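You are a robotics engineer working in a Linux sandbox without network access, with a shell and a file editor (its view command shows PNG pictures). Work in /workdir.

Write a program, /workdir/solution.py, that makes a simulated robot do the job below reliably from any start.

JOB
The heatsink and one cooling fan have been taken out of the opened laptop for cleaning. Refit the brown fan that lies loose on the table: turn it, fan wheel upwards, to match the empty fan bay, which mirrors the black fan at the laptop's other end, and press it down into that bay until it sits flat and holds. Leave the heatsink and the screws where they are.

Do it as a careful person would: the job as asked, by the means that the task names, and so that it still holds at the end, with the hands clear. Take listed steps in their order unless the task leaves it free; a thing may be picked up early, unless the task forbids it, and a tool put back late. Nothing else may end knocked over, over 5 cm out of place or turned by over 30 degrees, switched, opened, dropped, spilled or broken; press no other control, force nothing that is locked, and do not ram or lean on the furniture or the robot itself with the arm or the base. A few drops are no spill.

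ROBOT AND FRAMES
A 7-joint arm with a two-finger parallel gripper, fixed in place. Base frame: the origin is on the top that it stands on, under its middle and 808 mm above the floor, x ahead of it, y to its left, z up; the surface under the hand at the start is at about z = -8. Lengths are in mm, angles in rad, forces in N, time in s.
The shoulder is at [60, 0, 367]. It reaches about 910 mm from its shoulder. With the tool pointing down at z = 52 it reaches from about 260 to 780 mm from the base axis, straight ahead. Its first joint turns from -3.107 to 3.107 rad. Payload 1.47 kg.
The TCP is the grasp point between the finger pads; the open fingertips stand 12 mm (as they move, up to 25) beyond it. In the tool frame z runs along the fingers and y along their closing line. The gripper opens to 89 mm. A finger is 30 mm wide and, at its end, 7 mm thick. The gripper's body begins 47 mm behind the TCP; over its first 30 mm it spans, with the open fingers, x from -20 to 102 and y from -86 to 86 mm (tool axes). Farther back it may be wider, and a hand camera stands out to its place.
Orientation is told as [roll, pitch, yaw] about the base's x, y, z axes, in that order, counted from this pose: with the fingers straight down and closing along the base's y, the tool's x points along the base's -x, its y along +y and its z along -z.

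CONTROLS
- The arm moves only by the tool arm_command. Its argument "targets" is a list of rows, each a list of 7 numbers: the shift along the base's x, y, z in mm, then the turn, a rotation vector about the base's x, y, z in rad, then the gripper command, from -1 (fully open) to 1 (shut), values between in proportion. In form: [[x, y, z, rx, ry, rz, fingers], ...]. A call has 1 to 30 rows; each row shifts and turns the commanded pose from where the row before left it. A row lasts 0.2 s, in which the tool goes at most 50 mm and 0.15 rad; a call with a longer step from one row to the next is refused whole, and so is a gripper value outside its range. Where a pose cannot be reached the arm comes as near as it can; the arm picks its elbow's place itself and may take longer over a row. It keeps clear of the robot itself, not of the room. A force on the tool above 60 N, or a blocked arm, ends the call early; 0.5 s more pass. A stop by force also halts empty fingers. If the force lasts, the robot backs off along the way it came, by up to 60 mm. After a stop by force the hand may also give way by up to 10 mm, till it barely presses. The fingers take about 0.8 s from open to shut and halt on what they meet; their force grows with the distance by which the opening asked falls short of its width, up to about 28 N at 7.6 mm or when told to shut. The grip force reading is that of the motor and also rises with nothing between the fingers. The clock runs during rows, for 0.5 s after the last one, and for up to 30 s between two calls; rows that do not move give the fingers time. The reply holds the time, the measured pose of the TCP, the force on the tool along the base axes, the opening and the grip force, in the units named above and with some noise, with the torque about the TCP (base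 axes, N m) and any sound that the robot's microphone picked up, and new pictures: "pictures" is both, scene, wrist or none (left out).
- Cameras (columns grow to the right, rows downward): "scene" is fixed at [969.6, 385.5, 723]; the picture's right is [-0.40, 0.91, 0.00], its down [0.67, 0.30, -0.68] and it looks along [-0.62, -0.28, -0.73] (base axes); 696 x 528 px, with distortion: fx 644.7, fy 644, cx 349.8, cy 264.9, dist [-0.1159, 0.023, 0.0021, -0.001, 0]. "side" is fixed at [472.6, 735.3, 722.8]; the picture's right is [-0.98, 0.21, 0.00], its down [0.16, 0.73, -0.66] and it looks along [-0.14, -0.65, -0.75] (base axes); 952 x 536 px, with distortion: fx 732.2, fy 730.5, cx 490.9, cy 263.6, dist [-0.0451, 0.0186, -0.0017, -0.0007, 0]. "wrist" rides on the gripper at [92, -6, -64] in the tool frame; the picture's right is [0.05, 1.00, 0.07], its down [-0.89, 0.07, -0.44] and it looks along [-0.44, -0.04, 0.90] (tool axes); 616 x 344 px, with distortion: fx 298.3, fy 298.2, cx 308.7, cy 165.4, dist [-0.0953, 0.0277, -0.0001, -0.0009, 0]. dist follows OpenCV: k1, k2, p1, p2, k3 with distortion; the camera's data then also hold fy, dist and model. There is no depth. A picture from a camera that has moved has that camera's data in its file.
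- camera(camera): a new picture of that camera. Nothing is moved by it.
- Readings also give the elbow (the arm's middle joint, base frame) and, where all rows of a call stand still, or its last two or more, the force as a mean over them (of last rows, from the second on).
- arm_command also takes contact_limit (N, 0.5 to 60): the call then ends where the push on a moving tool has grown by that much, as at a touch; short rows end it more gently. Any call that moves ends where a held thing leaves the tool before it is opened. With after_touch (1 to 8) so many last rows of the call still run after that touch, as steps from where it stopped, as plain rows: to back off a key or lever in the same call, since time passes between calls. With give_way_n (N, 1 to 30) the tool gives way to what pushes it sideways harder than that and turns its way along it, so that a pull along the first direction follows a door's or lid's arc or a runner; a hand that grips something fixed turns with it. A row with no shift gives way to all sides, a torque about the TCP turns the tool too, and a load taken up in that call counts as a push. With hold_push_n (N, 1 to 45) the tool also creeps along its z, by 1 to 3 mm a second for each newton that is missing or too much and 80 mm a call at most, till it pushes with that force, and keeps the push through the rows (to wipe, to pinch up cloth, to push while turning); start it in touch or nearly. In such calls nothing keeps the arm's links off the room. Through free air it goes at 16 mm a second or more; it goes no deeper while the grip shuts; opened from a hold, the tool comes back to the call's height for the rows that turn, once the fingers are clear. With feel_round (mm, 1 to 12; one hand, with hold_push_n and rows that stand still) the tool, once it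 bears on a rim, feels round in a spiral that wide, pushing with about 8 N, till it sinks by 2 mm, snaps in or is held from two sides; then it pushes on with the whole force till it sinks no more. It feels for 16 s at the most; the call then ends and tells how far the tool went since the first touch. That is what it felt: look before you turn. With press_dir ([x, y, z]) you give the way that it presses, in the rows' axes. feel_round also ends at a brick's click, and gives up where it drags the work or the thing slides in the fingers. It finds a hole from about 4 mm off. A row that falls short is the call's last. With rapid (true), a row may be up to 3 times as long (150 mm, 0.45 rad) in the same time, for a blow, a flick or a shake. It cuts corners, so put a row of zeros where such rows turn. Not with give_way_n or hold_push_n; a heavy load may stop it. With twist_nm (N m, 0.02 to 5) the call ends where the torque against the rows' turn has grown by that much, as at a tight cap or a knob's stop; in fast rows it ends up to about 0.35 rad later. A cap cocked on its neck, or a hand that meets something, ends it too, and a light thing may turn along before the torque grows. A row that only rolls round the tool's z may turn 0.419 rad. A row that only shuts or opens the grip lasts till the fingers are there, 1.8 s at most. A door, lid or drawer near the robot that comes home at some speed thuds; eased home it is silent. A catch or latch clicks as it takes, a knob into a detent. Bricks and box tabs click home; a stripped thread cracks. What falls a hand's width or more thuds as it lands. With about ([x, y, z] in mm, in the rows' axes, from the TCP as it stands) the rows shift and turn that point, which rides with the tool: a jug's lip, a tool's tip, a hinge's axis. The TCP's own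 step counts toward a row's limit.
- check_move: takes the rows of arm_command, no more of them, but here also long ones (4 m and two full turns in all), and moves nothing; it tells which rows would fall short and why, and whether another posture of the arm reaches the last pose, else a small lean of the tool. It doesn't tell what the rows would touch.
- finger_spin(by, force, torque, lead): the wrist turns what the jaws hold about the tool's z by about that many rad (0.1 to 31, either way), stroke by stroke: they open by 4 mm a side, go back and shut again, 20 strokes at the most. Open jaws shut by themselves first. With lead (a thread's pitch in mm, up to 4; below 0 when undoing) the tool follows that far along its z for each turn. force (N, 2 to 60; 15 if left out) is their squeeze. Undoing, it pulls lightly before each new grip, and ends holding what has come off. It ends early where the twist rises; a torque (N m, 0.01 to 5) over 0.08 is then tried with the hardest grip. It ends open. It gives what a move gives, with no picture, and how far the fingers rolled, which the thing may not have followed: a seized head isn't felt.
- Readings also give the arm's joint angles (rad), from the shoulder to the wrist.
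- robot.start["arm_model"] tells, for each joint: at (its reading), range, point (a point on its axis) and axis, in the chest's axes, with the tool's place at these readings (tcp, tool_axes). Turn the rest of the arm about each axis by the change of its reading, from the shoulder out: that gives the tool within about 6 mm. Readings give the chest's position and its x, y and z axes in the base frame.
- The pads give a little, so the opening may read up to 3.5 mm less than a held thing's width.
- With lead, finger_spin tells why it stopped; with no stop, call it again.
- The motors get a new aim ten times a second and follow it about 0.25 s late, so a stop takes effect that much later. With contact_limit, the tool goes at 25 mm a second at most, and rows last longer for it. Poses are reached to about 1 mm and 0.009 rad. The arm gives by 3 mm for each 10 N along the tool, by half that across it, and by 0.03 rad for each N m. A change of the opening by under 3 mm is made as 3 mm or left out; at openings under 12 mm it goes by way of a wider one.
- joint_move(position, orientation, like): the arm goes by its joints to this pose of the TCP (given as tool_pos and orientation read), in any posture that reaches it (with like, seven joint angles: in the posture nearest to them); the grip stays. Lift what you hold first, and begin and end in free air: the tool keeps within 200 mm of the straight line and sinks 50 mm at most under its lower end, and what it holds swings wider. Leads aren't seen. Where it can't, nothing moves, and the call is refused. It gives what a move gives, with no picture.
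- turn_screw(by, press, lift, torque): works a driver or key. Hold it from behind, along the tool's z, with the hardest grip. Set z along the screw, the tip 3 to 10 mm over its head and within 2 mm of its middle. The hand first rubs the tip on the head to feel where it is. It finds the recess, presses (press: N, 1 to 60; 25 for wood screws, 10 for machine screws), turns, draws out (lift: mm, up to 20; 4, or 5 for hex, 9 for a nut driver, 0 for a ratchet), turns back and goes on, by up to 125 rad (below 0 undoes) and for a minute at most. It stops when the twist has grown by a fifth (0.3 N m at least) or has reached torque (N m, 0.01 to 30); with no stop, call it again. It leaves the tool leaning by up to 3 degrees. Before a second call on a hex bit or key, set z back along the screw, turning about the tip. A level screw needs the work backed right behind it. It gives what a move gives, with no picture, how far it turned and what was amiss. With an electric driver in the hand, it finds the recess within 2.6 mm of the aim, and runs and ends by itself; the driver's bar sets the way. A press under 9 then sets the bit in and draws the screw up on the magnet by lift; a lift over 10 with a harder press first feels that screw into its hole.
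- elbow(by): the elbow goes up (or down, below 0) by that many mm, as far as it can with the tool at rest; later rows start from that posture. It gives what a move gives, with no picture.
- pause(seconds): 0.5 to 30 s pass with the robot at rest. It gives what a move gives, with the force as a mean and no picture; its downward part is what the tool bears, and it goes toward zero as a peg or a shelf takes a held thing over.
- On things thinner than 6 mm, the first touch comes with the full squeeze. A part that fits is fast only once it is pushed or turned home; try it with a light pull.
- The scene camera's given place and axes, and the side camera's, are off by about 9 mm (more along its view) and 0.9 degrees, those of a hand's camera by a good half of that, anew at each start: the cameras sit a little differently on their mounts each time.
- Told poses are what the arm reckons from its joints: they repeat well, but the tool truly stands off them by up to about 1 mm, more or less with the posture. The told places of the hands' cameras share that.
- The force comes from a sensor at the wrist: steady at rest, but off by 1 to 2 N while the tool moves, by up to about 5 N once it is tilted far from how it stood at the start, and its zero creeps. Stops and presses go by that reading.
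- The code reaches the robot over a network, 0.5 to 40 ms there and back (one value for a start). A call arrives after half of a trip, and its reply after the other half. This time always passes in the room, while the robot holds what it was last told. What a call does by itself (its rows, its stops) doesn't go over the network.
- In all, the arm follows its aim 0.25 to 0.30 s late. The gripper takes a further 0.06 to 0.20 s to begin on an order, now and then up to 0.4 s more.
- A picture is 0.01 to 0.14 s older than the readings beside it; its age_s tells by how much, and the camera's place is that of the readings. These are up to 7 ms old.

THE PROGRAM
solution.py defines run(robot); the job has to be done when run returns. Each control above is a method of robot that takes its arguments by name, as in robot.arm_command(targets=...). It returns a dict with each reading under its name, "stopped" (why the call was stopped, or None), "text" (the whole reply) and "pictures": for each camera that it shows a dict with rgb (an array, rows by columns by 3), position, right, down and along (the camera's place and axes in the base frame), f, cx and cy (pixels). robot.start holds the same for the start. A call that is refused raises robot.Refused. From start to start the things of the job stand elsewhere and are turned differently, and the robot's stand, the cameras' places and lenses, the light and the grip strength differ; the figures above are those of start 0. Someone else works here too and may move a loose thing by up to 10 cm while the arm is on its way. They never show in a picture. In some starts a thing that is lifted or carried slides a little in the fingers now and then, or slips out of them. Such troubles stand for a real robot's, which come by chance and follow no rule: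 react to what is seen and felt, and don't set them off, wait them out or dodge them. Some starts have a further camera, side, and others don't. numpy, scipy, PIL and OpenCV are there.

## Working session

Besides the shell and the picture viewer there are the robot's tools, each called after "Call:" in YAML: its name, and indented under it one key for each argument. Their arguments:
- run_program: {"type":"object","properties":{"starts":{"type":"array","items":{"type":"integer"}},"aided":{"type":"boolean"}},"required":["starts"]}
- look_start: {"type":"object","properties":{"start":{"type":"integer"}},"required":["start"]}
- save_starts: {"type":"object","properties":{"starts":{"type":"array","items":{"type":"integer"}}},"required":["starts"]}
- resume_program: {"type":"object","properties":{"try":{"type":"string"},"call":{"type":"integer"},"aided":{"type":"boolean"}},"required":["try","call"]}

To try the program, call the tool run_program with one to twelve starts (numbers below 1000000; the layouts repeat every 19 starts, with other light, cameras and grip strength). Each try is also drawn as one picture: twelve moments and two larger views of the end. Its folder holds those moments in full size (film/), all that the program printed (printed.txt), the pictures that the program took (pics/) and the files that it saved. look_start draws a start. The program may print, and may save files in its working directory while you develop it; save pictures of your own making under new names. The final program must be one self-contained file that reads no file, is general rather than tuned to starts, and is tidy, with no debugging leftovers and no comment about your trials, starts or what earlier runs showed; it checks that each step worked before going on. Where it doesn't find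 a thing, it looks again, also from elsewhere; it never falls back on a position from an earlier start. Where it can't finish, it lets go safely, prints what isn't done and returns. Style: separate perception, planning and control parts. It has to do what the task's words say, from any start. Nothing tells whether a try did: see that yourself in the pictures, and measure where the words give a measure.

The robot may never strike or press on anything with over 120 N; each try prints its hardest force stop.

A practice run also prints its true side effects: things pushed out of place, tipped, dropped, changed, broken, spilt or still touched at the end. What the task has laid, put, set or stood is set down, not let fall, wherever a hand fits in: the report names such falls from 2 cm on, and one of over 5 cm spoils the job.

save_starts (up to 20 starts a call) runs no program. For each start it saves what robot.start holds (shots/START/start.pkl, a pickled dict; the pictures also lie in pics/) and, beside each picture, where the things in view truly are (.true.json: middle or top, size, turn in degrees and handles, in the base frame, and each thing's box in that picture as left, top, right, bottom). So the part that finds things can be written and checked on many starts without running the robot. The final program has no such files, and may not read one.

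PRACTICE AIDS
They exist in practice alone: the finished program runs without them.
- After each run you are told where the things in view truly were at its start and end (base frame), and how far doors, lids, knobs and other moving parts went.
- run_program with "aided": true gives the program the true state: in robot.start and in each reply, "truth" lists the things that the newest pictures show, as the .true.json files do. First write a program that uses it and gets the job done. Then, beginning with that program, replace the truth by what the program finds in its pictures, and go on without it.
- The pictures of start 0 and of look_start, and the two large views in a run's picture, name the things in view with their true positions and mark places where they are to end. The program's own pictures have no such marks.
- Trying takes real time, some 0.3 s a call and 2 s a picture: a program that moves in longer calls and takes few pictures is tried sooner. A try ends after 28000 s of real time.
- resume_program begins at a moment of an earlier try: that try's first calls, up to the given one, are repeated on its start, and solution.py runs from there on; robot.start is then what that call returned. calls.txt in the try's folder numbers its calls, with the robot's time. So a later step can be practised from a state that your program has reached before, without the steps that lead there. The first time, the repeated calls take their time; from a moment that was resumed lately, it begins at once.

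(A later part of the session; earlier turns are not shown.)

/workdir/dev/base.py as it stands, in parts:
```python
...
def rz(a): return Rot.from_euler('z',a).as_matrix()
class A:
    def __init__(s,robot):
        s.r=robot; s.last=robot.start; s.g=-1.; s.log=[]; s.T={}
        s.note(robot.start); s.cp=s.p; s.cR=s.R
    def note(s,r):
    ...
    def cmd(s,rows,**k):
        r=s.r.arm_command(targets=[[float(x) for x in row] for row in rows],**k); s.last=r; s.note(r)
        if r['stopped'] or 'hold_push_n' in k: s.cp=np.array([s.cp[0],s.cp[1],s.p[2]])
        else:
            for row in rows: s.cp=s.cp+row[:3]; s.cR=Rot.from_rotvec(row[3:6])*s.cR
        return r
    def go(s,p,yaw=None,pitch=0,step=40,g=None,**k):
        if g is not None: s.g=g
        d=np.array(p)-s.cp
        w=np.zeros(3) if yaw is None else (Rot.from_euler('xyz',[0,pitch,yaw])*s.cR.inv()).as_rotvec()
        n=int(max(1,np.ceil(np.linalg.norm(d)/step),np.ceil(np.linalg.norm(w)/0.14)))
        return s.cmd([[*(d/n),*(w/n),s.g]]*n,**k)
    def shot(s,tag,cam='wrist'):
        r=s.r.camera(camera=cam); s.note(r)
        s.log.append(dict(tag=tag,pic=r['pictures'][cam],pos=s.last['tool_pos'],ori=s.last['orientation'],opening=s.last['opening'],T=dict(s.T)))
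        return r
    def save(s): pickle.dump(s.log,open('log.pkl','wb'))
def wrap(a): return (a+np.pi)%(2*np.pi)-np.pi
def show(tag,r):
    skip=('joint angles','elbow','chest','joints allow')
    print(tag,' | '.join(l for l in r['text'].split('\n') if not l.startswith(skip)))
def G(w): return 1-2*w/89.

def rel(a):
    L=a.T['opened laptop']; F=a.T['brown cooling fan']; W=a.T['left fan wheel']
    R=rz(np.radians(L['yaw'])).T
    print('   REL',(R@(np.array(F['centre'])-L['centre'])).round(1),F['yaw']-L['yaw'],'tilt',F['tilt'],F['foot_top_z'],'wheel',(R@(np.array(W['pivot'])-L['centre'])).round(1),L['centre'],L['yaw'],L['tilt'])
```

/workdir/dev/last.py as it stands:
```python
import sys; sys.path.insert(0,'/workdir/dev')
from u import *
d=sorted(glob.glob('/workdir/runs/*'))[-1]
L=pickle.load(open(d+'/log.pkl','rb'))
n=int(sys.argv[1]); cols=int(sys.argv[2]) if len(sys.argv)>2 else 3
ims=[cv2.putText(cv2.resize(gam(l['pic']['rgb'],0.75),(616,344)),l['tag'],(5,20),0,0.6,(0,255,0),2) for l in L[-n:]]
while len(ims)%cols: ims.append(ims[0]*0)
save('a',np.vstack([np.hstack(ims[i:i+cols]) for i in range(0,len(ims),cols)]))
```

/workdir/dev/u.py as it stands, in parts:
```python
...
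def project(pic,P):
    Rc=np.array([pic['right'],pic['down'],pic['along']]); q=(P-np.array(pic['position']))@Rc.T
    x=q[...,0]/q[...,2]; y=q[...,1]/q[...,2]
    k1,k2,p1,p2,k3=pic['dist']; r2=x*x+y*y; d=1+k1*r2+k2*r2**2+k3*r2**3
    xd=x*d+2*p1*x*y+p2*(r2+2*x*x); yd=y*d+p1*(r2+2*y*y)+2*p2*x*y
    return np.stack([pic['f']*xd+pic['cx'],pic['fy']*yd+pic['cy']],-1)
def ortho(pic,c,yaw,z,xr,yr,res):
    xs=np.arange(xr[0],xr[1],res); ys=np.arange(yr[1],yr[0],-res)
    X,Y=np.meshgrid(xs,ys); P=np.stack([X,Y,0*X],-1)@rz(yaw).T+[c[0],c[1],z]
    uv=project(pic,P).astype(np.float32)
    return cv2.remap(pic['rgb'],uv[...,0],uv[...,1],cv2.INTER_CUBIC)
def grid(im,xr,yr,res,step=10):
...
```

View /workdir/pics/a.png

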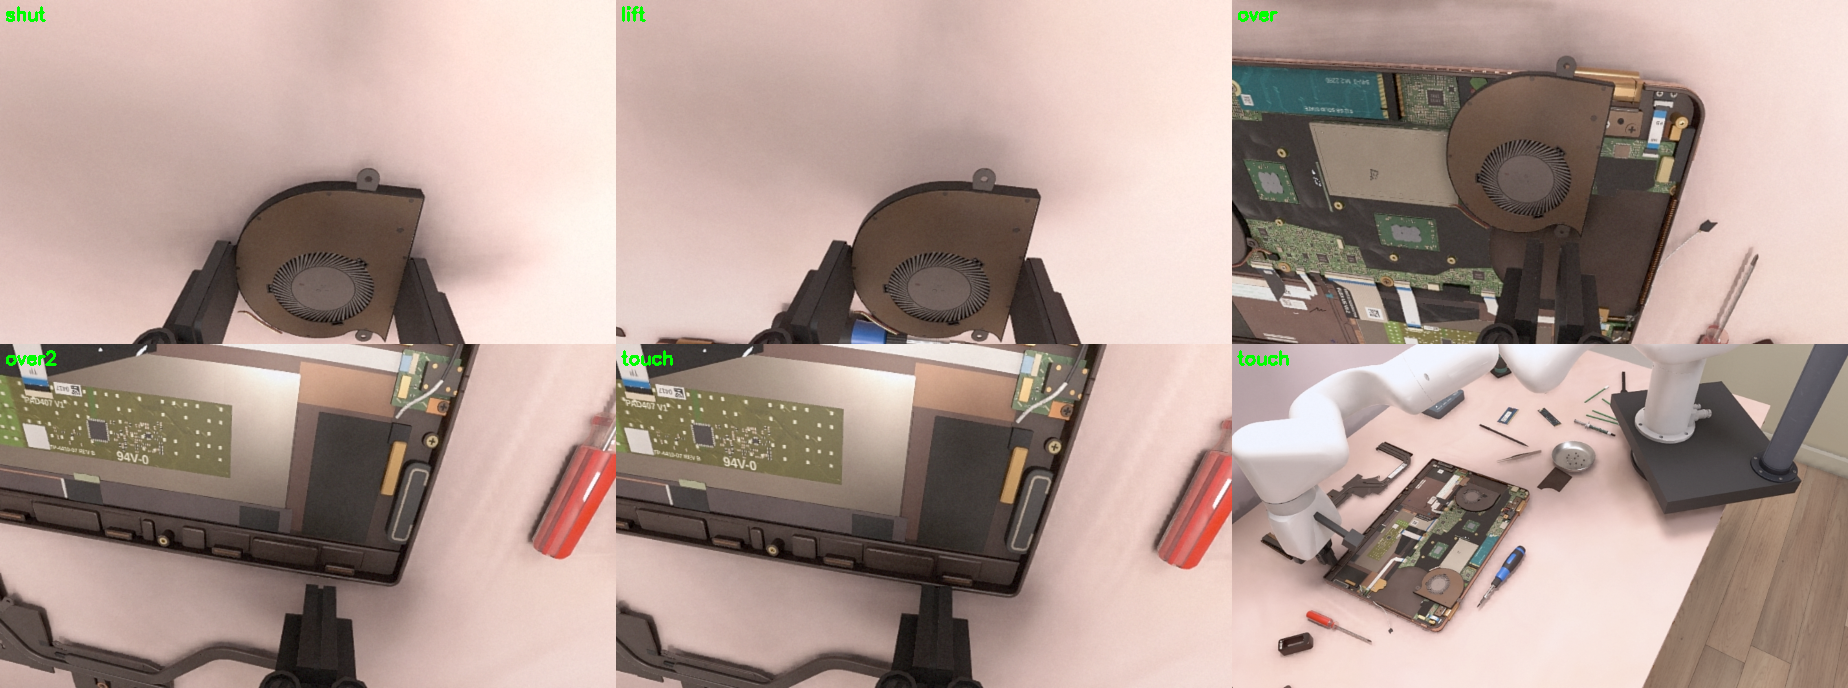

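```bash
cd /workdir/dev && cat > ba.py <<'E'
from u import *
from scipy.optimize import least_squares
R0=np.diag([-1.,1,-1])
def camR(p):
    R=np.array([p['right'],p['down'],p['along']]); U,_,V=np.linalg.svd(R); return U@V
def fix(l,c):
    p=dict(l['pic']); Rc=camR(p); R2=Rot.from_rotvec(c[:3]).as_matrix()@Rc
    p['right'],p['down'],p['along']=R2
    Rt=Rot.from_euler('xyz',l['ori']).as_matrix()
    p['position']=np.array(p['position'])+Rt@c[3:6]
    return p
def rays(p,uv):
    K=np.array([[p['f'],0,p['cx']],[0,p['fy'],p['cy']],[0,0,1]])
    n=cv2.undistortPointsIter(np.array(uv,float).reshape(-1,1,2),K,np.array(p['dist']),None,None,(3,30,1e-9))[:,0]
    d=np.c_[n,np.ones(len(n))]@camR(p); return d/np.linalg.norm(d,axis=1,keepdims=True)
def norm(im):
    g=np.log(cv2.cvtColor(im,cv2.COLOR_RGB2GRAY).astype(np.float32)+15); g=cv2.GaussianBlur(g,(0,0),1); d=g-cv2.GaussianBlur(g,(0,0),10)
    return np.clip(128+150*d,0,255).astype(np.uint8)
def tracks(L,c,ctr,z,half=110,res=0.33):
    pics=[fix(l,c) for l in L]; r=(-half,half)
    O=[ortho(p,ctr,0,z,r,r,res) for p in pics]; M=[cv2.erode((o.max(-1)>0).astype(np.uint8),np.ones((25,25))) for o in O]
    N=[norm(o) for o in O]
    pts=cv2.goodFeaturesToTrack(N[0],600,0.02,8,mask=M[0],blockSize=7)
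    UV=[];OK=[]
    for p,n,m in zip(pics,N,M):
        q,st,_=cv2.calcOpticalFlowPyrLK(N[0],n,pts,None,winSize=(21,21),maxLevel=4)
        b,st2,_=cv2.calcOpticalFlowPyrLK(n,N[0],q,None,winSize=(21,21),maxLevel=4)
        ok=(st[:,0]>0)&(st2[:,0]>0)&(np.linalg.norm(b-pts,axis=2)[:,0]<0.5)
        q=q[:,0]
        for i in np.where(ok)[0]:
            A=cv2.getRectSubPix(N[0],(21,21),tuple(pts[i,0])).astype(float);B=cv2.getRectSubPix(n,(21,21),tuple(q[i])).astype(float)
            ok[i]=np.corrcoef(A.ravel(),B.ravel())[0,1]>0.85 and m[int(np.clip(q[i,1],0,len(m)-1)),int(np.clip(q[i,0],0,len(m)-1))]>0
        P=np.c_[ctr[0]-half+q[:,0]*res,ctr[1]+half-q[:,1]*res,np.full(len(q),z)]
        UV.append(project(p,P)); OK.append(ok)
    UV=np.array(UV);OK=np.array(OK); k=OK.sum(0)>=3
    return UV[:,k],OK[:,k]
def tri(pics,UV,OK):
    A=0;b=0
    for p,uv,ok in zip(pics,UV,OK):
        d=rays(p,uv); Q=(np.eye(3)-d[:,:,None]*d[:,None,:])*ok[:,None,None]; A=A+Q; b=b+Q@p['position']
    return np.linalg.solve(A,b[...,None])[...,0]
def resid(c,L,UV,OK):
    pics=[fix(l,c) for l in L]; P=tri(pics,UV,OK)
    return np.array([(project(p,P)-uv) for p,uv in zip(pics,UV)])*OK[...,None],P
def calib(L,ctr,z,verbose=True):
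    c=np.zeros(6)
    for it in range(3):
        UV,OK=tracks(L,c,ctr,z)
        for j in range(2):
            s=least_squares(lambda x:resid(np.r_[x,0],L,UV,OK)[0][OK].ravel(),c[:5],loss='soft_l1',f_scale=0.3,x_scale=[.01]*3+[1]*2)
            c=np.r_[s.x,0]; r,P=resid(c,L,UV,OK); k=np.abs(r).max((0,2))<1.5; UV=UV[:,k];OK=OK[:,k]
        r,P=resid(c,L,UV,OK); z=np.median(P[:,2])
        if verbose: print(c.round(4),OK.sum(1),'rms',np.sqrt((r[OK]**2).mean()).round(3),'z',np.percentile(P[:,2],[10,25,50,75,90]).round(2))
    if verbose: print((r.sum(1)/np.maximum(1,OK.sum(1))[:,None]).round(2).tolist())
    return c,P
if __name__=='__main__':
    L=pickle.load(open('../runs/004_start0/log.pkl','rb'))
    c,P=calib([l for l in L if l['tag']=='bay'],[615,230],2)
    F=[l for l in L if l['tag']=='fan']
    z=np.median(P[:,2])-4
    for i in range(2):
        UV,OK=tracks(F,c,[392,349],z,60); r,Q=resid(c,F,UV,OK); z=np.median(Q[:,2]); print(OK.sum(1),np.percentile(Q[:,2],[10,25,50,75,90]),np.sqrt((r[OK]**2).mean()))
    L2=pickle.load(open('../runs/002_start0/log.pkl','rb'))
    calib([l for l in L+L2 if l['tag']=='bay'],[615,230],2)
E
time python3 ba.py
```

```text
[-2.5000e-03 -6.0000e-03  6.4000e-03 -4.2702e+00  1.8441e+00  0.0000e+00] [261 171 203 152 226 183 196] rms 0.229 z [-9.94 -8.23 -7.77 -7.01 -5.95]
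[-2.3000e-03 -6.2000e-03  6.4000e-03 -4.2925e+00  1.8127e+00  0.0000e+00] [263 163 219 156 225 207 203] rms 0.217 z [-9.93 -8.93 -7.83 -7.14 -6.14]
[-2.5000e-03 -6.2000e-03  6.3000e-03 -4.2765e+00  1.8092e+00  0.0000e+00] [262 167 219 155 232 203 210] rms 0.218 z [-9.94 -8.68 -7.83 -7.14 -6.02]
[[-0.21, -0.09], [-0.11, -0.14], [-0.04, -0.03], [0.23, -0.01], [0.01, 0.0], [0.12, 0.17], [0.14, 0.08]]
[76 64 70 66 51] [-13.21046758 -12.89049399 -12.66364693 -12.49359339 -12.34240762] 0.32331872438494047
[78 63 71 67 53] [-13.25497539 -12.9085808  -12.65802922 -12.52451222 -12.31487788] 0.32576316121047444
[-1.0000e-03 -9.2000e-03  7.3000e-03 -4.3356e+00  1.3833e+00  0.0000e+00] [56 24 25  9 42 27 26 32 11 16  3 19] rms 0.399 z [-9.62 -8.95 -7.51 -6.2  -4.13]
[-6.0000e-04 -9.3000e-03  7.7000e-03 -4.4579e+00  1.3643e+00  0.0000e+00] [60 23 41 12 42 44 42 37 13 17  8 21] rms 0.346 z [-9.71 -9.52 -7.78 -7.12 -5.9 ]
[-7.0000e-04 -9.3000e-03  7.9000e-03 -4.4253e+00  1.3613e+00  0.0000e+00] [53 23 38 12 38 40 40 33  9 14  5 18] rms 0.344 z [-9.69 -9.58 -7.9  -7.12 -6.09]
[[-0.35, -0.21], [-0.35, -0.29], [0.0, -0.02], [0.14, -0.12], [-0.03, 0.16], [0.1, 0.17], [0.0, -0.01], [0.21, -0.03], [0.65, 1.31], [0.5, 0.04], [-0.24, 0.11], [0.03, -0.21]]
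real	0m5.086s
user	0m5.269s
sys	0m0.635s
```

```bash
cd /workdir/dev && cat > mos.py <<'E'
from ba import *
L=pickle.load(open('../runs/004_start0/log.pkl','rb'))
L2=pickle.load(open('../runs/002_start0/log.pkl','rb'))
c=np.array([-2.5e-3,-6.2e-3,6.3e-3,-4.28,1.81,10.4])
xr,yr,res=(-45,45),(-50,52),0.1
F=[l for l in L if l['tag']=='fan']
O=[ortho(fix(l,c),[392,349],np.radians(-132),-2.2,xr,yr,res) for l in F]
save('a',np.hstack([grid(gam(O[3]),xr,yr,res,5),grid(gam(np.mean(O,0)),xr,yr,res,5)]))
E
python3 mos.py
```

```text
(no output)
```

View /workdir/pics/a.png

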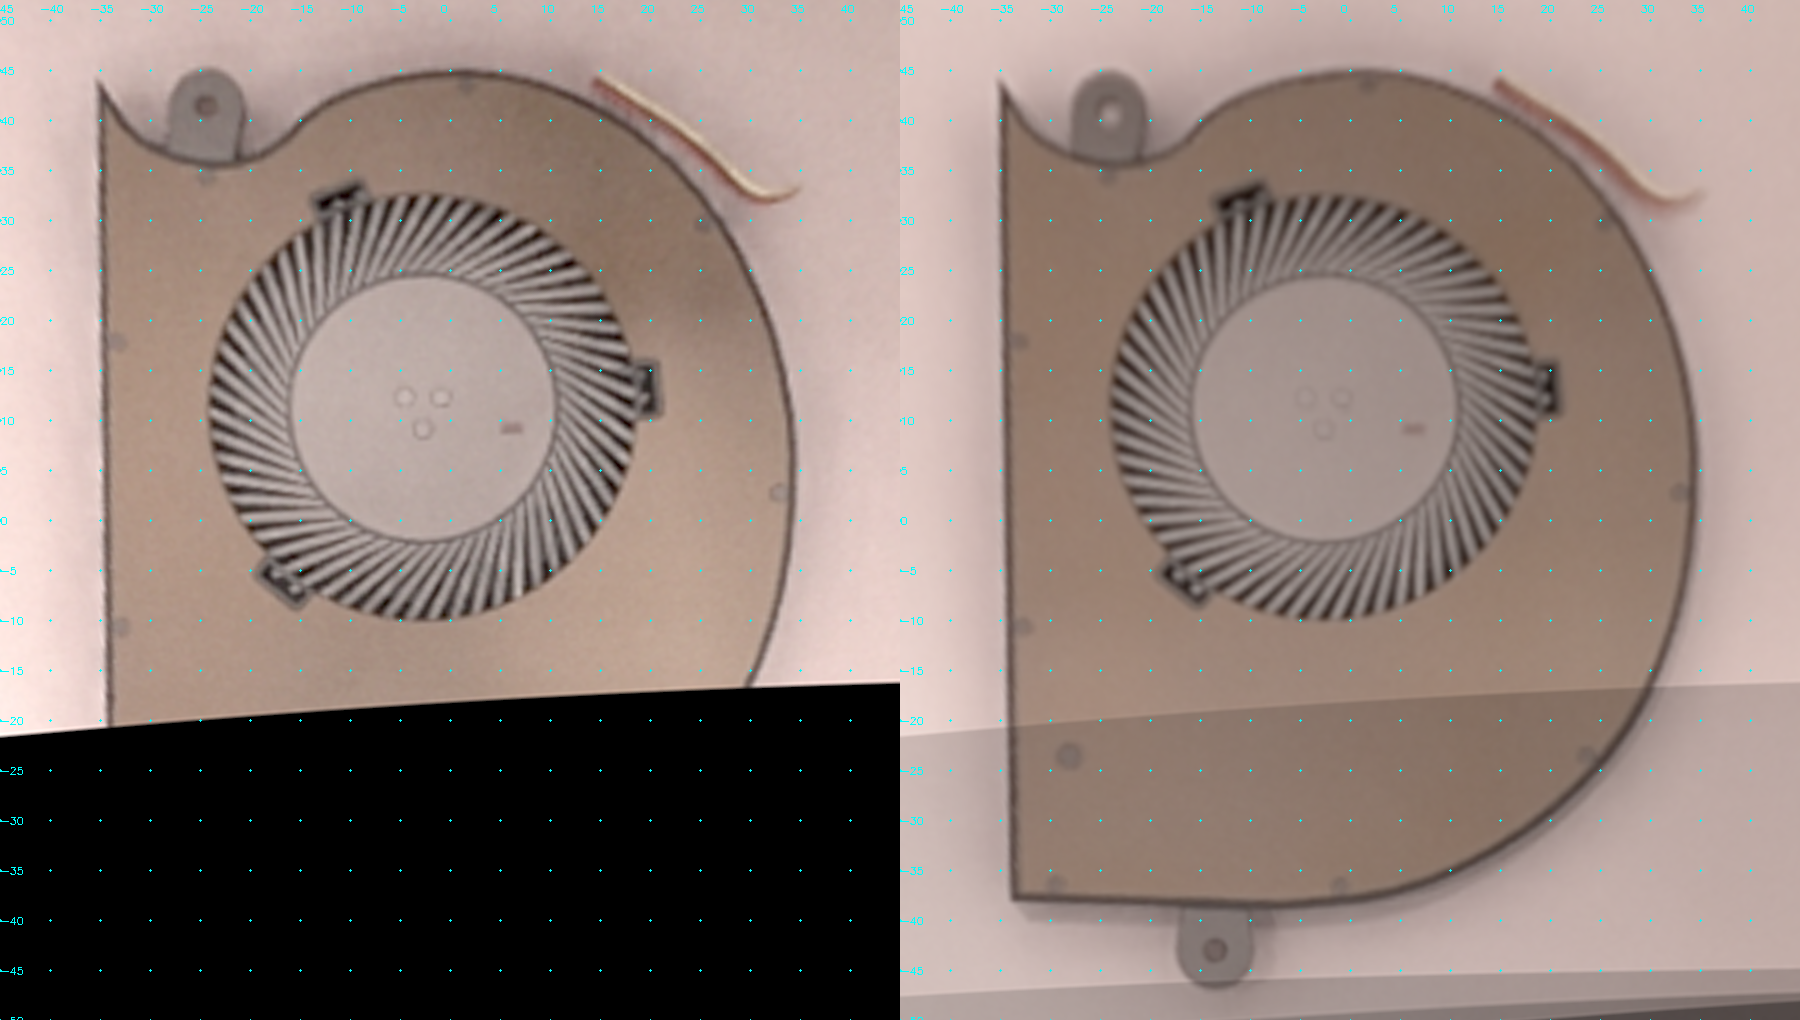

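```bash
cd /workdir/dev && cat > mos2.py <<'E'
from ba import *
L=pickle.load(open('../runs/004_start0/log.pkl','rb'))
L2=pickle.load(open('../runs/002_start0/log.pkl','rb'))
c=np.array([-2.5e-3,-6.2e-3,6.3e-3,-4.28,1.81,10.4])
xr,yr,res=(-185,10),(-110,60),0.125
F=[l for l in L if l['tag']=='bay']
O=[];W=[]
for l in F:
    p=fix(l,c); O.append(ortho(p,[564,119],np.radians(-126),2.5,xr,yr,res).astype(float))
    m=np.zeros((344,616),np.float32); m[2:245,2:-2]=1; m[:-2,230:400]=1; m[:2]=0
    m=np.minimum(cv2.distanceTransform(m.astype(np.uint8),2,3),40)
    W.append(np.maximum(0,ortho(dict(p,rgb=m),[564,119],np.radians(-126),2.5,xr,yr,res))[...,None])
M=sum(o*w for o,w in zip(O,W))/(sum(W)+1e-6)
save('a',grid(gam(M),xr,yr,res,10))
E
python3 mos2.py
```

```text
(no output)
```

View /workdir/pics/a.png

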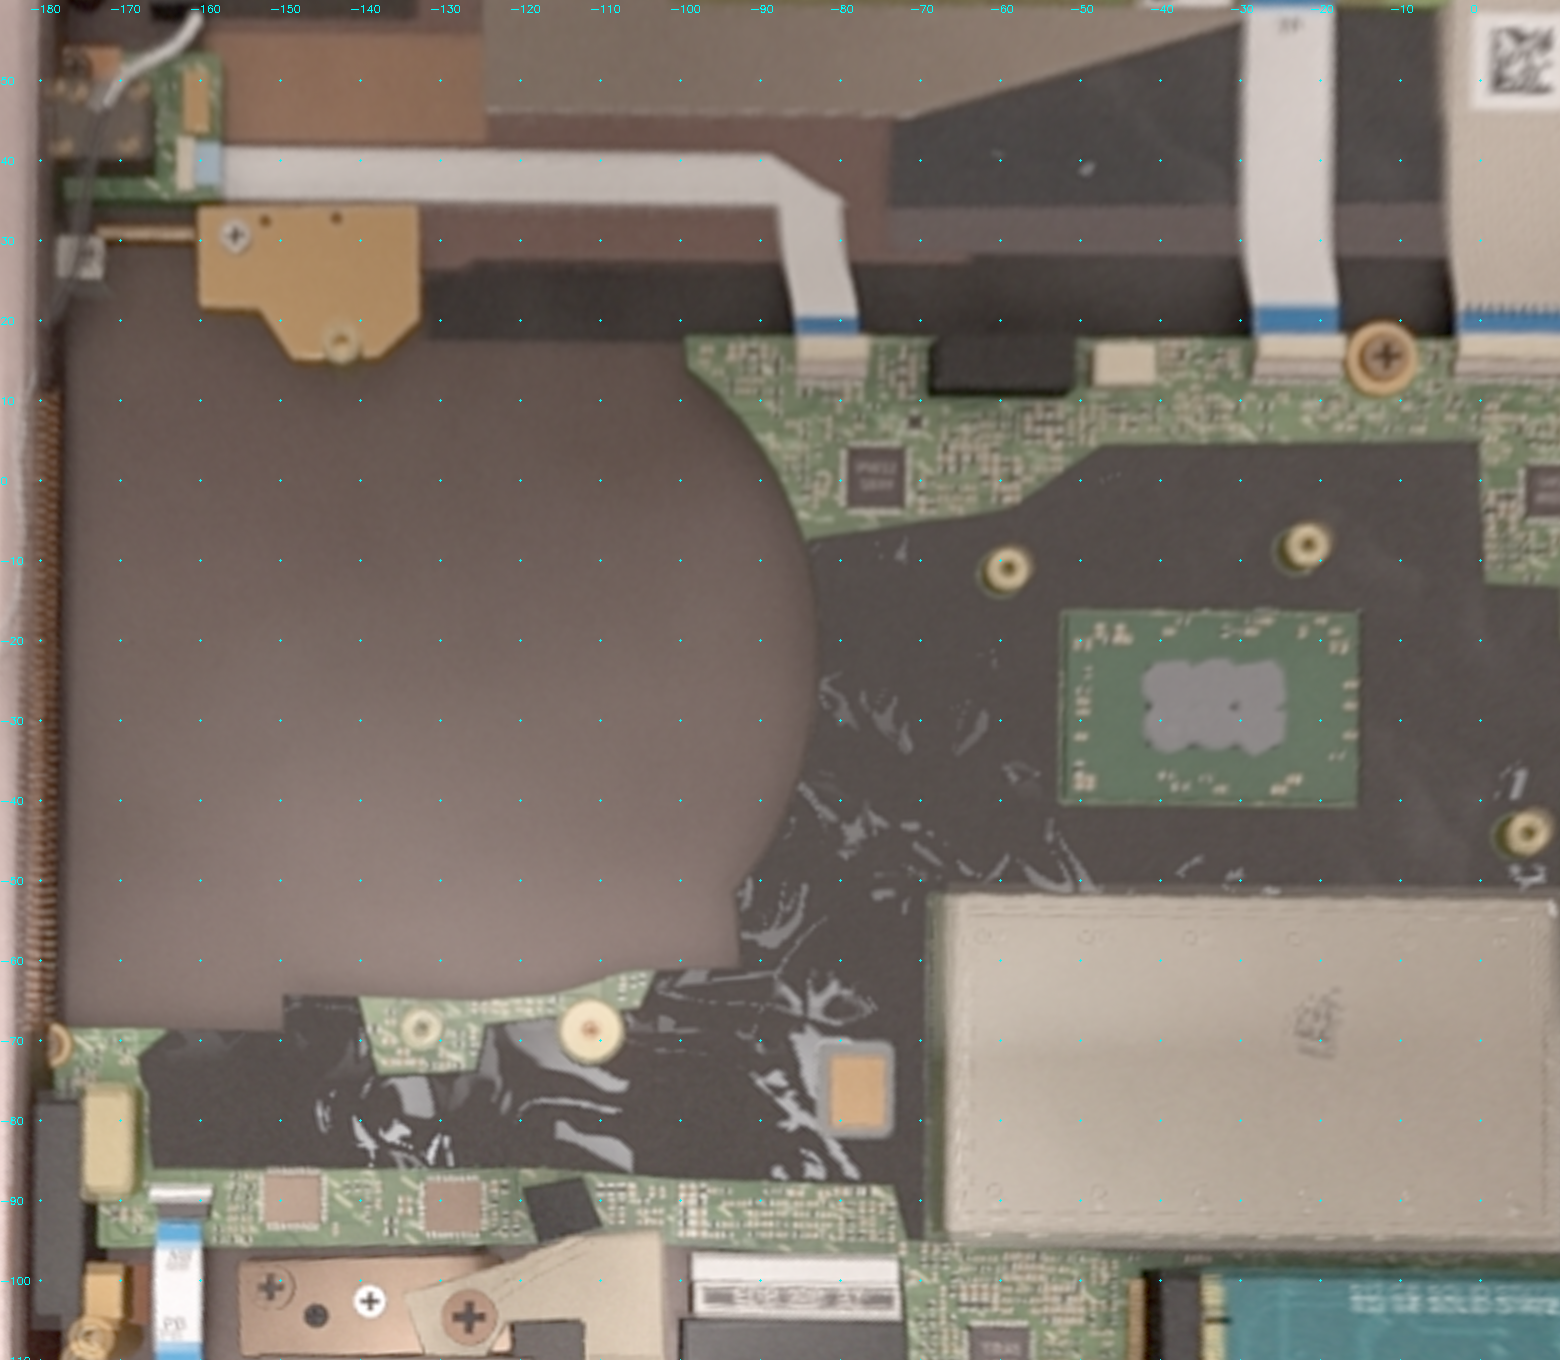

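```bash
cd /workdir && python3 - <<'E'
s=open('dev/base.py').read()
s=s.replace("""        if r['stopped'] or""","""        if r['stopped'] and 'measured one' in r['text']: s.cp=s.p; s.cR=s.R
        elif r['stopped'] or""")
open('dev/base.py','w').write(s)
E
cat dev/base.py > solution.py; cat >> solution.py <<'E'
def run(robot):
    a=A(robot)
    L=a.T['opened laptop']; F=a.T['brown cooling fan']
    Lc=np.array(L['centre']); Ly=np.radians(L['yaw']); Fc=np.array(F['centre']); Fy=np.radians(F['yaw'])
    y0=wrap(Fy+np.pi/2)+0.012; y1=wrap(Ly+np.pi/2)+0.003
    gp=Fc+rz(Fy)@[0,6,0]
    bp=Lc+rz(Ly)@[-118.6,-24.8+6,0]
    a.go([*gp[:2],35],y0,g=G(82))
    show('down',a.go([*gp[:2],-8.2+18.6+0.8],step=8))
    a.g=1; show('shut',a.cmd([[0]*6+[1]])); a.shot('shut'); rel(a); print(gp,bp)
    show('lift',a.go([*gp[:2],45],step=10))
    r=a.go([*bp[:2],45],y1,step=25); show('over',r); a.shot('over'); rel(a); print(repr(r['stopped']),list(r))
    if r['stopped']: a.save(); return
    show('over',a.go([*bp[:2],30],y1,step=10)); a.shot('over2'); rel(a)
    r=a.cmd([[0,0,-1,0,0,0,a.g]]*20,contact_limit=4); show('touch',r); a.shot('touch'); rel(a); print(repr(r['stopped']),list(r))
    a.g=G(76); show('open',a.cmd([[0]*6+[a.g]])); a.shot('open'); rel(a)
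    a.go(a.cp+[0,0,20]); a.go(bp+rz(y1)@[45,0,45]); robot.pause(seconds=0.5); a.shot('placed'); rel(a)
    a.save()
E
```

```text
(no output)
```

Call:
run_program:
  starts: [0]
  aided: true

```text
start 0: the program ran to its end; ended at 17 s after 17 calls; force stops 0; side effects: none; picture: runs/005_start0/film.png
truly, at the start (base frame, mm): opened laptop middle [564.0, 119.0, 3.0], turned -126.0 degrees; brown cooling fan middle [392.0, 349.0, -5.0], turned -132.0 degrees; left fan wheel middle [402.0, 343.0, -5.0], turned to 0.0 degrees (shut 0.0, open 360.0); blue precision screwdriver middle [453.0, 247.0, 2.0], turned -42.0 degrees; teal ssd middle [474.0, 181.0, 4.0], turned -126.0 degrees; memory shield middle [523.0, 188.0, 4.0], turned -126.0 degrees; laptop power button middle [594.0, 321.0, 4.0], slid to -0.0 (shut 0.0, open 1.0); white antenna lead middle [659.0, 293.0, -4.0], turned to 0.0 degrees (shut 0.0, open 150.0); laptop lid middle [565.0, 118.0, -5.0], turned to -0.0 degrees (shut 0.0, open 135.0); black cooling fan middle [481.0, 47.0, 3.0], turned -126.0 degrees; keyboard connector latch middle [569.0, 98.0, 3.0], turned to -0.0 degrees (shut 0.0, open 90.0); audio board ribbon cable middle [635.0, 170.0, 1.0], turned to -0.0 degrees (shut 0.0, open 50.0); right fan wheel middle [483.0, 37.0, 3.0], turned to -0.0 degrees (shut 0.0, open 360.0); plastic pry card middle [301.0, 15.0, -8.0], turned -141.0 degrees; red antenna lead middle [467.0, 16.0, 7.0], turned to -0.0 degrees (shut 0.0, open 150.0); touchpad ribbon cable middle [610.0, 115.0, 1.0], turned to -0.0 degrees (shut 0.0, open 50.0)
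truly, at the end (base frame, mm): opened laptop middle [564.0, 119.0, 3.0], turned -126.0 degrees; left fan wheel middle [630.0, 221.0, 5.0], turned to -0.9 degrees (shut 0.0, open 360.0); audio board ribbon cable middle [635.0, 170.0, 1.0], turned to -0.0 degrees (shut 0.0, open 50.0); audio board connector latch middle [625.0, 175.0, 3.0], turned to -0.0 degrees (shut 0.0, open 90.0); brown cooling fan middle [619.0, 226.0, 5.0], turned -126.0 degrees; touchpad connector latch middle [591.0, 129.0, 3.0], turned to -0.0 degrees (shut 0.0, open 90.0); white antenna lead middle [659.0, 293.0, -4.0], turned to 0.0 degrees (shut 0.0, open 150.0); touchpad ribbon cable middle [610.0, 115.0, 1.0], turned to -0.0 degrees (shut 0.0, open 50.0); laptop lid middle [565.0, 118.0, -5.0], turned to -0.0 degrees (shut 0.0, open 135.0); memory shield middle [523.0, 188.0, 4.0], turned -126.0 degrees; keyboard connector latch middle [569.0, 98.0, 3.0], turned to -0.0 degrees (shut 0.0, open 90.0); red screwdriver middle [736.0, 293.0, -1.0], turned 55.0 degrees; keyboard ribbon cable middle [588.0, 84.0, 1.0], turned to 0.0 degrees (shut 0.0, open 50.0); laptop power button middle [594.0, 321.0, 4.0], slid to -0.0 (shut 0.0, open 1.0); backlight connector latch middle [554.0, 77.0, 3.0], turned to -0.0 degrees (shut 0.0, open 90.0); backlight ribbon cable middle [563.0, 71.0, 1.0], turned to -0.0 degrees (shut 0.0, open 50.0)
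truly, parts that move: left fan wheel turns from 0 (shut) to 360 (open) degrees: 0 at the start, -1 to 0.1 on the way, -0.9 at the end; laptop power button slides from 0 (shut) to 1 (open) mm: -0 at the start, -0 to -0 on the way, -0 at the end; white antenna lead turns from 0 (shut) to 150 (open) degrees: 0 at the start, 0 to 0 on the way, 0 at the end; laptop lid turns from 0 (shut) to 135 (open) degrees: -0 at the start, -0 to -0 on the way, -0 at the end; keyboard connector latch turns from 0 (shut) to 90 (open) degrees: -0 at the start, -0 to -0 on the way, -0 at the end; audio board ribbon cable turns from 0 (shut) to 50 (open) degrees: -0 at the start, -0 to -0 on the way, -0 at the end; right fan wheel turns from 0 (shut) to 360 (open) degrees: -0 at the start, -0 to -0 on the way, -0 at the end; red antenna lead turns from 0 (shut) to 150 (open) degrees: -0 at the start, -0 to -0 on the way, -0 at the end
9
   REL [ -85.8 -274.9   -8. ] -6.0 tilt 0 [-8.0, -2.0] wheel [ -87.4 -262.5   -9. ] [564.0, 119.0, 3.0] -126.0 0
[396.45886895 344.98521636  -5.        ] [618.50181143 225.99977828   3.        ]
lift clock: 6.1 | tool_pos: [395.9, 345.4, 44.9] | orientation: [0.004, 0.002, -0.719] | ft_force: [0.1, 0.1, -0.2] | moment: [-0.02, 0.02, 0.0] | opening: 68.8 | gripper_force: 27.9
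over clock: 8.9 | tool_pos: [618.4, 226.8, 45.2] | orientation: [-0.002, -0.003, -0.627] | ft_force: [-0.1, 0.1, -0.3] | moment: [-0.02, -0.02, 0.0] | opening: 68.8 | gripper_force: 27.9
   REL [-118.9  -18.4   22. ] -1.0 tilt 2 [20.0, 30.0] wheel [-121.9   -5.7   23. ] [564.0, 119.0, 3.0] -126.0 0
None ['stopped', 'text', 'clock', 'tool_pos', 'orientation', 'ft_force', 'moment', 'opening', 'gripper_force', 'joint angles', 'elbow', "joints allow a turn about the tool's z of", 'chest position', 'chest axes', 'truth', 'pictures']
over clock: 9.9 | tool_pos: [618.0, 226.4, 29.8] | orientation: [-0.002, -0.003, -0.627] | ft_force: [0.1, 0.0, -0.2] | moment: [0.0, 0.01, 0.01] | opening: 68.8 | gripper_force: 27.7
   REL [-118.9  -18.4    7. ] -1.0 tilt 2 [5.0, 15.0] wheel [-121.3   -6.6    8. ] [564.0, 119.0, 3.0] -126.0 0
touch clock: 12.4 | tool_pos: [618.7, 226.7, 24.2] | orientation: [0.0, -0.009, -0.627] | ft_force: [-0.1, 0.0, 0.1] | moment: [-0.01, 0.0, 0.0] | opening: 68.8 | gripper_force: 27.9 | stopped in row 10: the force on the tool changed by as much as was asked; the commanded pose now lies on the row's line, as far along as the tool got
   REL [-119.5  -17.6    2. ] -1.0 tilt 4 [-1.0, 11.0] wheel [-121.9   -5.7    2. ] [564.0, 119.0, 3.0] -126.0 0
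"stopped in row 10: the force on the tool changed by as much as was asked; the commanded pose now lies on the row's line, as far along as the tool got" ['stopped', 'text', 'clock', 'tool_pos', 'orientation', 'ft_force', 'moment', 'opening', 'gripper_force', 'joint angles', 'elbow', "joints allow a turn about the tool's z of", 'chest position', 'chest axes', 'stopped in row 10', 'truth', 'pictures']
open clock: 13.8 | tool_pos: [618.3, 226.4, 24.3] | orientation: [-0.002, 0.004, -0.627] | ft_force: [0.1, 0.0, 0.2] | mean force: [0.02, 0.06, 0.24] | moment: [-0.01, 0.03, 0.0] | opening: 76.0 | gripper_force: 0.0
   REL [-118.9  -18.4    2. ] 0.0 tilt 3 [-2.0, 11.0] wheel [-121.9   -5.7    2. ] [564.0, 119.0, 3.0] -126.0 0
   REL [-118.9  -18.4    2. ] 0.0 tilt 3 [-2.0, 11.0] wheel [-121.9   -5.7    2. ] [564.0, 119.0, 3.0] -126.0 0
```

```bash
cd /workdir && python3 dev/last.py 6; tail -3 $(ls -d runs/* | tail -1)/calls.txt | cut -c1-200; head -7 $(ls -d runs/* | tail -1)/printed.txt
```

```text
15 15.7 s arm_command
16 16.7 s pause
17 16.7 s camera
down clock: 3.0 | tool_pos: [396.0, 345.7, 10.7] | orientation: [0.004, 0.002, -0.719] | ft_force: [-0.1, 0.2, 0.2] | moment: [-0.03, -0.02, 0.01] | opening: 82.1 | gripper_force: 0.0
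shut clock: 4.7 | tool_pos: [396.1, 345.9, 11.0] | orientation: [0.004, 0.002, -0.719] | ft_force: [-0.1, -0.2, 0.4] | mean force: [-0.06, 0.03, 0.32] | moment: [0.01, 0.02, 0.01] | opening: 68.8 | gripper_force: 27.9
   REL [ -85.8 -274.9   -8. ] -6.0 tilt 0 [-8.0, -2.0] wheel [ -87.4 -262.5   -9. ] [564.0, 119.0, 3.0] -126.0 0
[396.45886895 344.98521636  -5.        ] [618.50181143 225.99977828   3.        ]
lift clock: 6.1 | tool_pos: [395.9, 345.4, 44.9] | orientation: [0.004, 0.002, -0.719] | ft_force: [0.1, 0.1, -0.2] | moment: [-0.02, 0.02, 0.0] | opening: 68.8 | gripper_force: 27.9
over clock: 8.9 | tool_pos: [618.4, 226.8, 45.2] | orientation: [-0.002, -0.003, -0.627] | ft_force: [-0.1, 0.1, -0.3] | moment: [-0.02, -0.02, 0.0] | opening: 68.8 | gripper_force: 27.9
   REL [-118.9  -18.4   22. ] -1.0 tilt 2 [20.0, 30.0] wheel [-121.9   -5.7   23. ] [564.0, 119.0, 3.0] -126.0 0
```

View /workdir/pics/a.png

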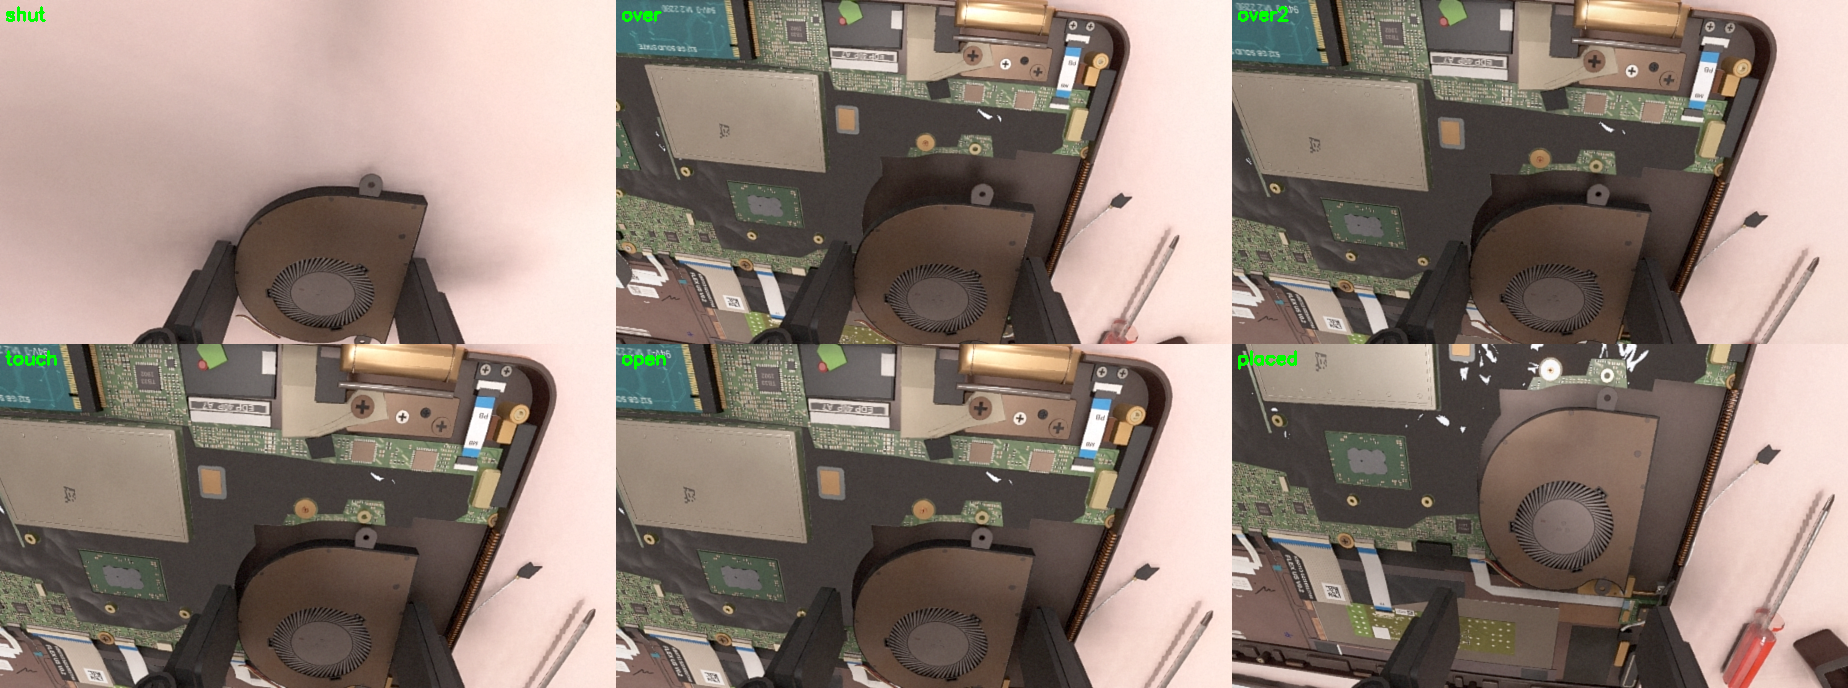

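```bash
cd /workdir && cat dev/base.py > solution.py; cat >> solution.py <<'E'
def run(robot):
    a=A(robot); a.last=robot.pause(seconds=0.5); a.cp=a.p; a.cR=a.R
    L=a.T['opened laptop']; F=a.T['brown cooling fan']
    Lc=np.array(L['centre']); Ly=np.radians(L['yaw']); Fc=np.array(F['centre']); Fy=np.radians(F['yaw'])
    y1=wrap(Ly+np.pi/2)+0.003
    gp=Fc+rz(Fy)@[0,6,0]
    bp=Lc+rz(Ly)@[-118.6,-24.8+6,0]
    a.go([*gp[:2],35],y1,g=G(80))
    show('touch',a.cmd([[0,0,-1,0,0,0,a.g]]*25,contact_limit=3))
    a.go(a.cp+[0,0,3.5])
    a.g=1; show('shut',a.cmd([[0]*6+[1]])); a.shot('shut'); rel(a); print(gp,bp)
    show('lift',a.go([*gp[:2],32],step=10))
    r=a.go([*bp[:2],32],y1,step=25); show('over',r); a.shot('over'); rel(a)
    r=a.cmd([[0,0,-1,0,0,0,a.g]]*20,contact_limit=4); show('touch',r); a.shot('touch'); rel(a)
    a.g=G(76); show('open',a.cmd([[0]*6+[a.g]])); a.shot('open'); rel(a)
    a.go(a.cp+[0,0,20]); a.go(bp+rz(y1)@[45,0,45]); robot.pause(seconds=0.5); a.shot('placed'); rel(a)
    pp=Lc+rz(Ly)@[-118.6,-24.8+0,0]
    a.go([*pp[:2],38],g=G(44))
    show('touch',a.cmd([[0,0,-1,0,0,0,a.g]]*25,contact_limit=3))
    for i in range(15):
        r=a.cmd([[0,0,-1,0,0,0,a.g]]); print(r['tool_pos'],r['ft_force'],r['moment'],[ (k,r[k]) for k in r if 'sound' in k or 'hear' in k or 'micro' in k])
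        if 'click' in r['text']: show('click',r)
        if r['ft_force'][2]>46: break
    a.go(a.cp+[0,0,30],step=10); a.go(bp+rz(y1)@[45,0,45],g=-1); robot.pause(seconds=0.5); a.shot('pressed'); rel(a)
    a.save()
E
sed -i 's/s.note(robot.start); s.cp=s.p; s.cR=s.R/s.note(robot.start)\n        if "tool_pos" in s.last: s.cp=s.p; s.cR=s.R/' solution.py dev/base.py
```

```text
(no output)
```

Call:
resume_program:
  try: "005_start0"
  call: 17
  aided: true

```text
start 0: the program ran to its end; ended at 56 s after 38 calls; force stops 0; side effects: none; picture: runs/006_start0/film.png
truly, at the start (base frame, mm): opened laptop middle [564.0, 119.0, 3.0], turned -126.0 degrees; brown cooling fan middle [392.0, 349.0, -5.0], turned -132.0 degrees; left fan wheel middle [402.0, 343.0, -5.0], turned to 0.0 degrees (shut 0.0, open 360.0); blue precision screwdriver middle [453.0, 247.0, 2.0], turned -42.0 degrees; teal ssd middle [474.0, 181.0, 4.0], turned -126.0 degrees; memory shield middle [523.0, 188.0, 4.0], turned -126.0 degrees; laptop power button middle [594.0, 321.0, 4.0], slid to -0.0 (shut 0.0, open 1.0); white antenna lead middle [659.0, 293.0, -4.0], turned to 0.0 degrees (shut 0.0, open 150.0); laptop lid middle [565.0, 118.0, -5.0], turned to -0.0 degrees (shut 0.0, open 135.0); black cooling fan middle [481.0, 47.0, 3.0], turned -126.0 degrees; keyboard connector latch middle [569.0, 98.0, 3.0], turned to -0.0 degrees (shut 0.0, open 90.0); audio board ribbon cable middle [635.0, 170.0, 1.0], turned to -0.0 degrees (shut 0.0, open 50.0); right fan wheel middle [483.0, 37.0, 3.0], turned to -0.0 degrees (shut 0.0, open 360.0); plastic pry card middle [301.0, 15.0, -8.0], turned -141.0 degrees; red antenna lead middle [467.0, 16.0, 7.0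], turned to -0.0 degrees (shut 0.0, open 150.0); touchpad ribbon cable middle [610.0, 115.0, 1.0], turned to -0.0 degrees (shut 0.0, open 50.0)
truly, at the end (base frame, mm): opened laptop middle [564.0, 119.0, 3.0], turned -127.0 degrees; audio board ribbon cable middle [635.0, 170.0, 1.0], turned to -0.0 degrees (shut 0.0, open 50.0); audio board connector latch middle [625.0, 175.0, 3.0], turned to -0.0 degrees (shut 0.0, open 90.0); left fan wheel middle [624.0, 225.0, 3.0], turned to -1.7 degrees (shut 0.0, open 360.0); brown cooling fan middle [613.0, 230.0, 3.0], turned -126.0 degrees; touchpad connector latch middle [591.0, 129.0, 3.0], turned to -0.0 degrees (shut 0.0, open 90.0); touchpad ribbon cable middle [610.0, 115.0, 1.0], turned to -0.0 degrees (shut 0.0, open 50.0); white antenna lead middle [659.0, 293.0, -4.0], turned to 0.0 degrees (shut 0.0, open 150.0); laptop lid middle [565.0, 118.0, -5.0], turned to -0.0 degrees (shut 0.0, open 135.0); memory shield middle [523.0, 188.0, 4.0], turned -127.0 degrees; keyboard connector latch middle [569.0, 98.0, 3.0], turned to -0.0 degrees (shut 0.0, open 90.0); keyboard ribbon cable middle [588.0, 84.0, 1.0], turned to 0.0 degrees (shut 0.0, open 50.0); red screwdriver middle [736.0, 293.0, -1.0], turned 55.0 degrees; laptop power button middle [594.0, 321.0, 4.0], slid to -0.0 (shut 0.0, open 1.0); backlight connector latch middle [554.0, 77.0, 3.0], turned to -0.0 degrees (shut 0.0, open 90.0); backlight ribbon cable middle [563.0, 71.0, 1.0], turned to -0.0 degrees (shut 0.0, open 50.0)
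truly, parts that move: left fan wheel turns from 0 (shut) to 360 (open) degrees: 0 at the start, -1.7 to 0.1 on the way, -1.7 at the end; laptop power button slides from 0 (shut) to 1 (open) mm: -0 at the start, -0 to -0 on the way, -0 at the end; white antenna lead turns from 0 (shut) to 150 (open) degrees: 0 at the start, 0 to 0 on the way, 0 at the end; laptop lid turns from 0 (shut) to 135 (open) degrees: -0 at the start, -0 to -0 on the way, -0 at the end; keyboard connector latch turns from 0 (shut) to 90 (open) degrees: -0 at the start, -0 to -0 on the way, -0 at the end; audio board ribbon cable turns from 0 (shut) to 50 (open) degrees: -0 at the start, -0 to -0 on the way, -0 at the end; right fan wheel turns from 0 (shut) to 360 (open) degrees: -0 at the start, -0 to -0 on the way, -0 at the end; red antenna lead turns from 0 (shut) to 150 (open) degrees: -0 at the start, -0 to -0 on the way, -0 at the end
005, -0.625] | ft_force: [-0.1, 0.2, -0.5] | moment: [-0.03, -0.02, 0.0] | opening: 69.1 | gripper_force: 26.8
   REL [-118.4  -24.2   13. ] 0.0 tilt 4 [9.0, 22.0] wheel [-122.2  -12.1   13. ] [564.0, 119.0, 3.0] -126.0 0
touch clock: 31.3 | tool_pos: [619.2, 225.9, 20.8] | orientation: [-0.003, -0.005, -0.625] | ft_force: [-0.1, 0.1, 0.5] | moment: [-0.04, 0.01, 0.0] | opening: 69.1 | gripper_force: 27.2 | stopped in row 15: the force on the tool changed by as much as was asked; the commanded pose now lies on the row's line, as far along as the tool got
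   REL [-118.4  -24.2    2. ] -1.0 tilt 3 [-1.0, 11.0] wheel [-121.4  -11.6    2. ] [564.0, 119.0, 3.0] -126.0 0
open clock: 32.9 | tool_pos: [619.2, 225.9, 20.8] | orientation: [-0.003, -0.005, -0.625] | ft_force: [0.1, 0.1, 0.1] | mean force: [0.05, 0.1, 0.25] | moment: [-0.01, 0.01, 0.0] | opening: 76.0 | gripper_force: 0.1
   REL [-118.4  -24.2    1. ] -1.0 tilt 1 [-1.0, 8.0] wheel [-121.4  -11.6    1. ] [564.0, 119.0, 3.0] -126.0 0
   REL [-118.4  -24.2    1. ] -1.0 tilt 1 [-1.0, 8.0] wheel [-121.4  -11.6    1. ] [564.0, 119.0, 3.0] -126.0 0
touch clock: 39.4 | tool_pos: [613.6, 230.2, 30.4] | orientation: [-0.004, -0.001, -0.625] | ft_force: [-0.1, 0.0, 0.5] | moment: [-0.01, 0.0, 0.01] | opening: 43.9 | gripper_force: 0.2 | stopped in row 10: the force on the tool changed by as much as was asked; the commanded pose now lies on the row's line, as far along as the tool got
[613.2, 230.0, 30.4] [0.5, 0.2, 2.2] [-0.03, -0.01, 0.02] []
[613.6, 230.3, 30.3] [-0.5, 0.1, 4.3] [-0.1, 0.01, -0.01] []
[613.6, 230.3, 30.3] [-0.6, -0.1, 5.6] [-0.12, 0.01, -0.02] []
[613.6, 230.4, 30.3] [-1.6, -0.4, 7.4] [-0.18, 0.01, -0.03] []
[613.9, 230.6, 30.2] [-2.0, -0.6, 9.1] [-0.2, 0.03, -0.05] []
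[614.6, 230.9, 30.4] [-2.9, 0.1, 10.7] [-0.23, 0.03, -0.04] []
[614.9, 231.0, 30.3] [-2.9, 0.2, 12.0] [-0.25, 0.04, -0.04] []
[615.7, 230.9, 28.7] [-1.0, 0.0, 10.0] [0.03, 0.17, -0.01] []
[615.7, 231.0, 28.9] [-2.4, -0.5, 12.5] [-0.07, 0.23, 0.0] []
[615.6, 230.8, 28.9] [-2.7, 0.0, 13.5] [-0.03, 0.21, -0.01] []
[615.6, 230.9, 28.9] [-2.5, -0.9, 15.0] [-0.06, 0.28, 0.0] []
[615.7, 231.0, 28.8] [-4.1, -0.4, 17.0] [-0.11, 0.3, -0.01] []
[616.9, 232.3, 29.2] [-3.2, -0.9, 17.9] [0.05, 0.32, -0.05] []
[617.0, 232.4, 29.1] [-4.4, -0.3, 21.2] [-0.13, 0.39, 0.03] []
[616.9, 232.3, 29.1] [-4.1, -0.6, 21.0] [-0.11, 0.39, -0.02] []
   REL [-118.1  -27.7    0. ] 1.0 tilt 0 [0.0, 6.0] wheel [-120.8  -15.9    0. ] [564.0, 119.0, 3.0] -127.0 0
```

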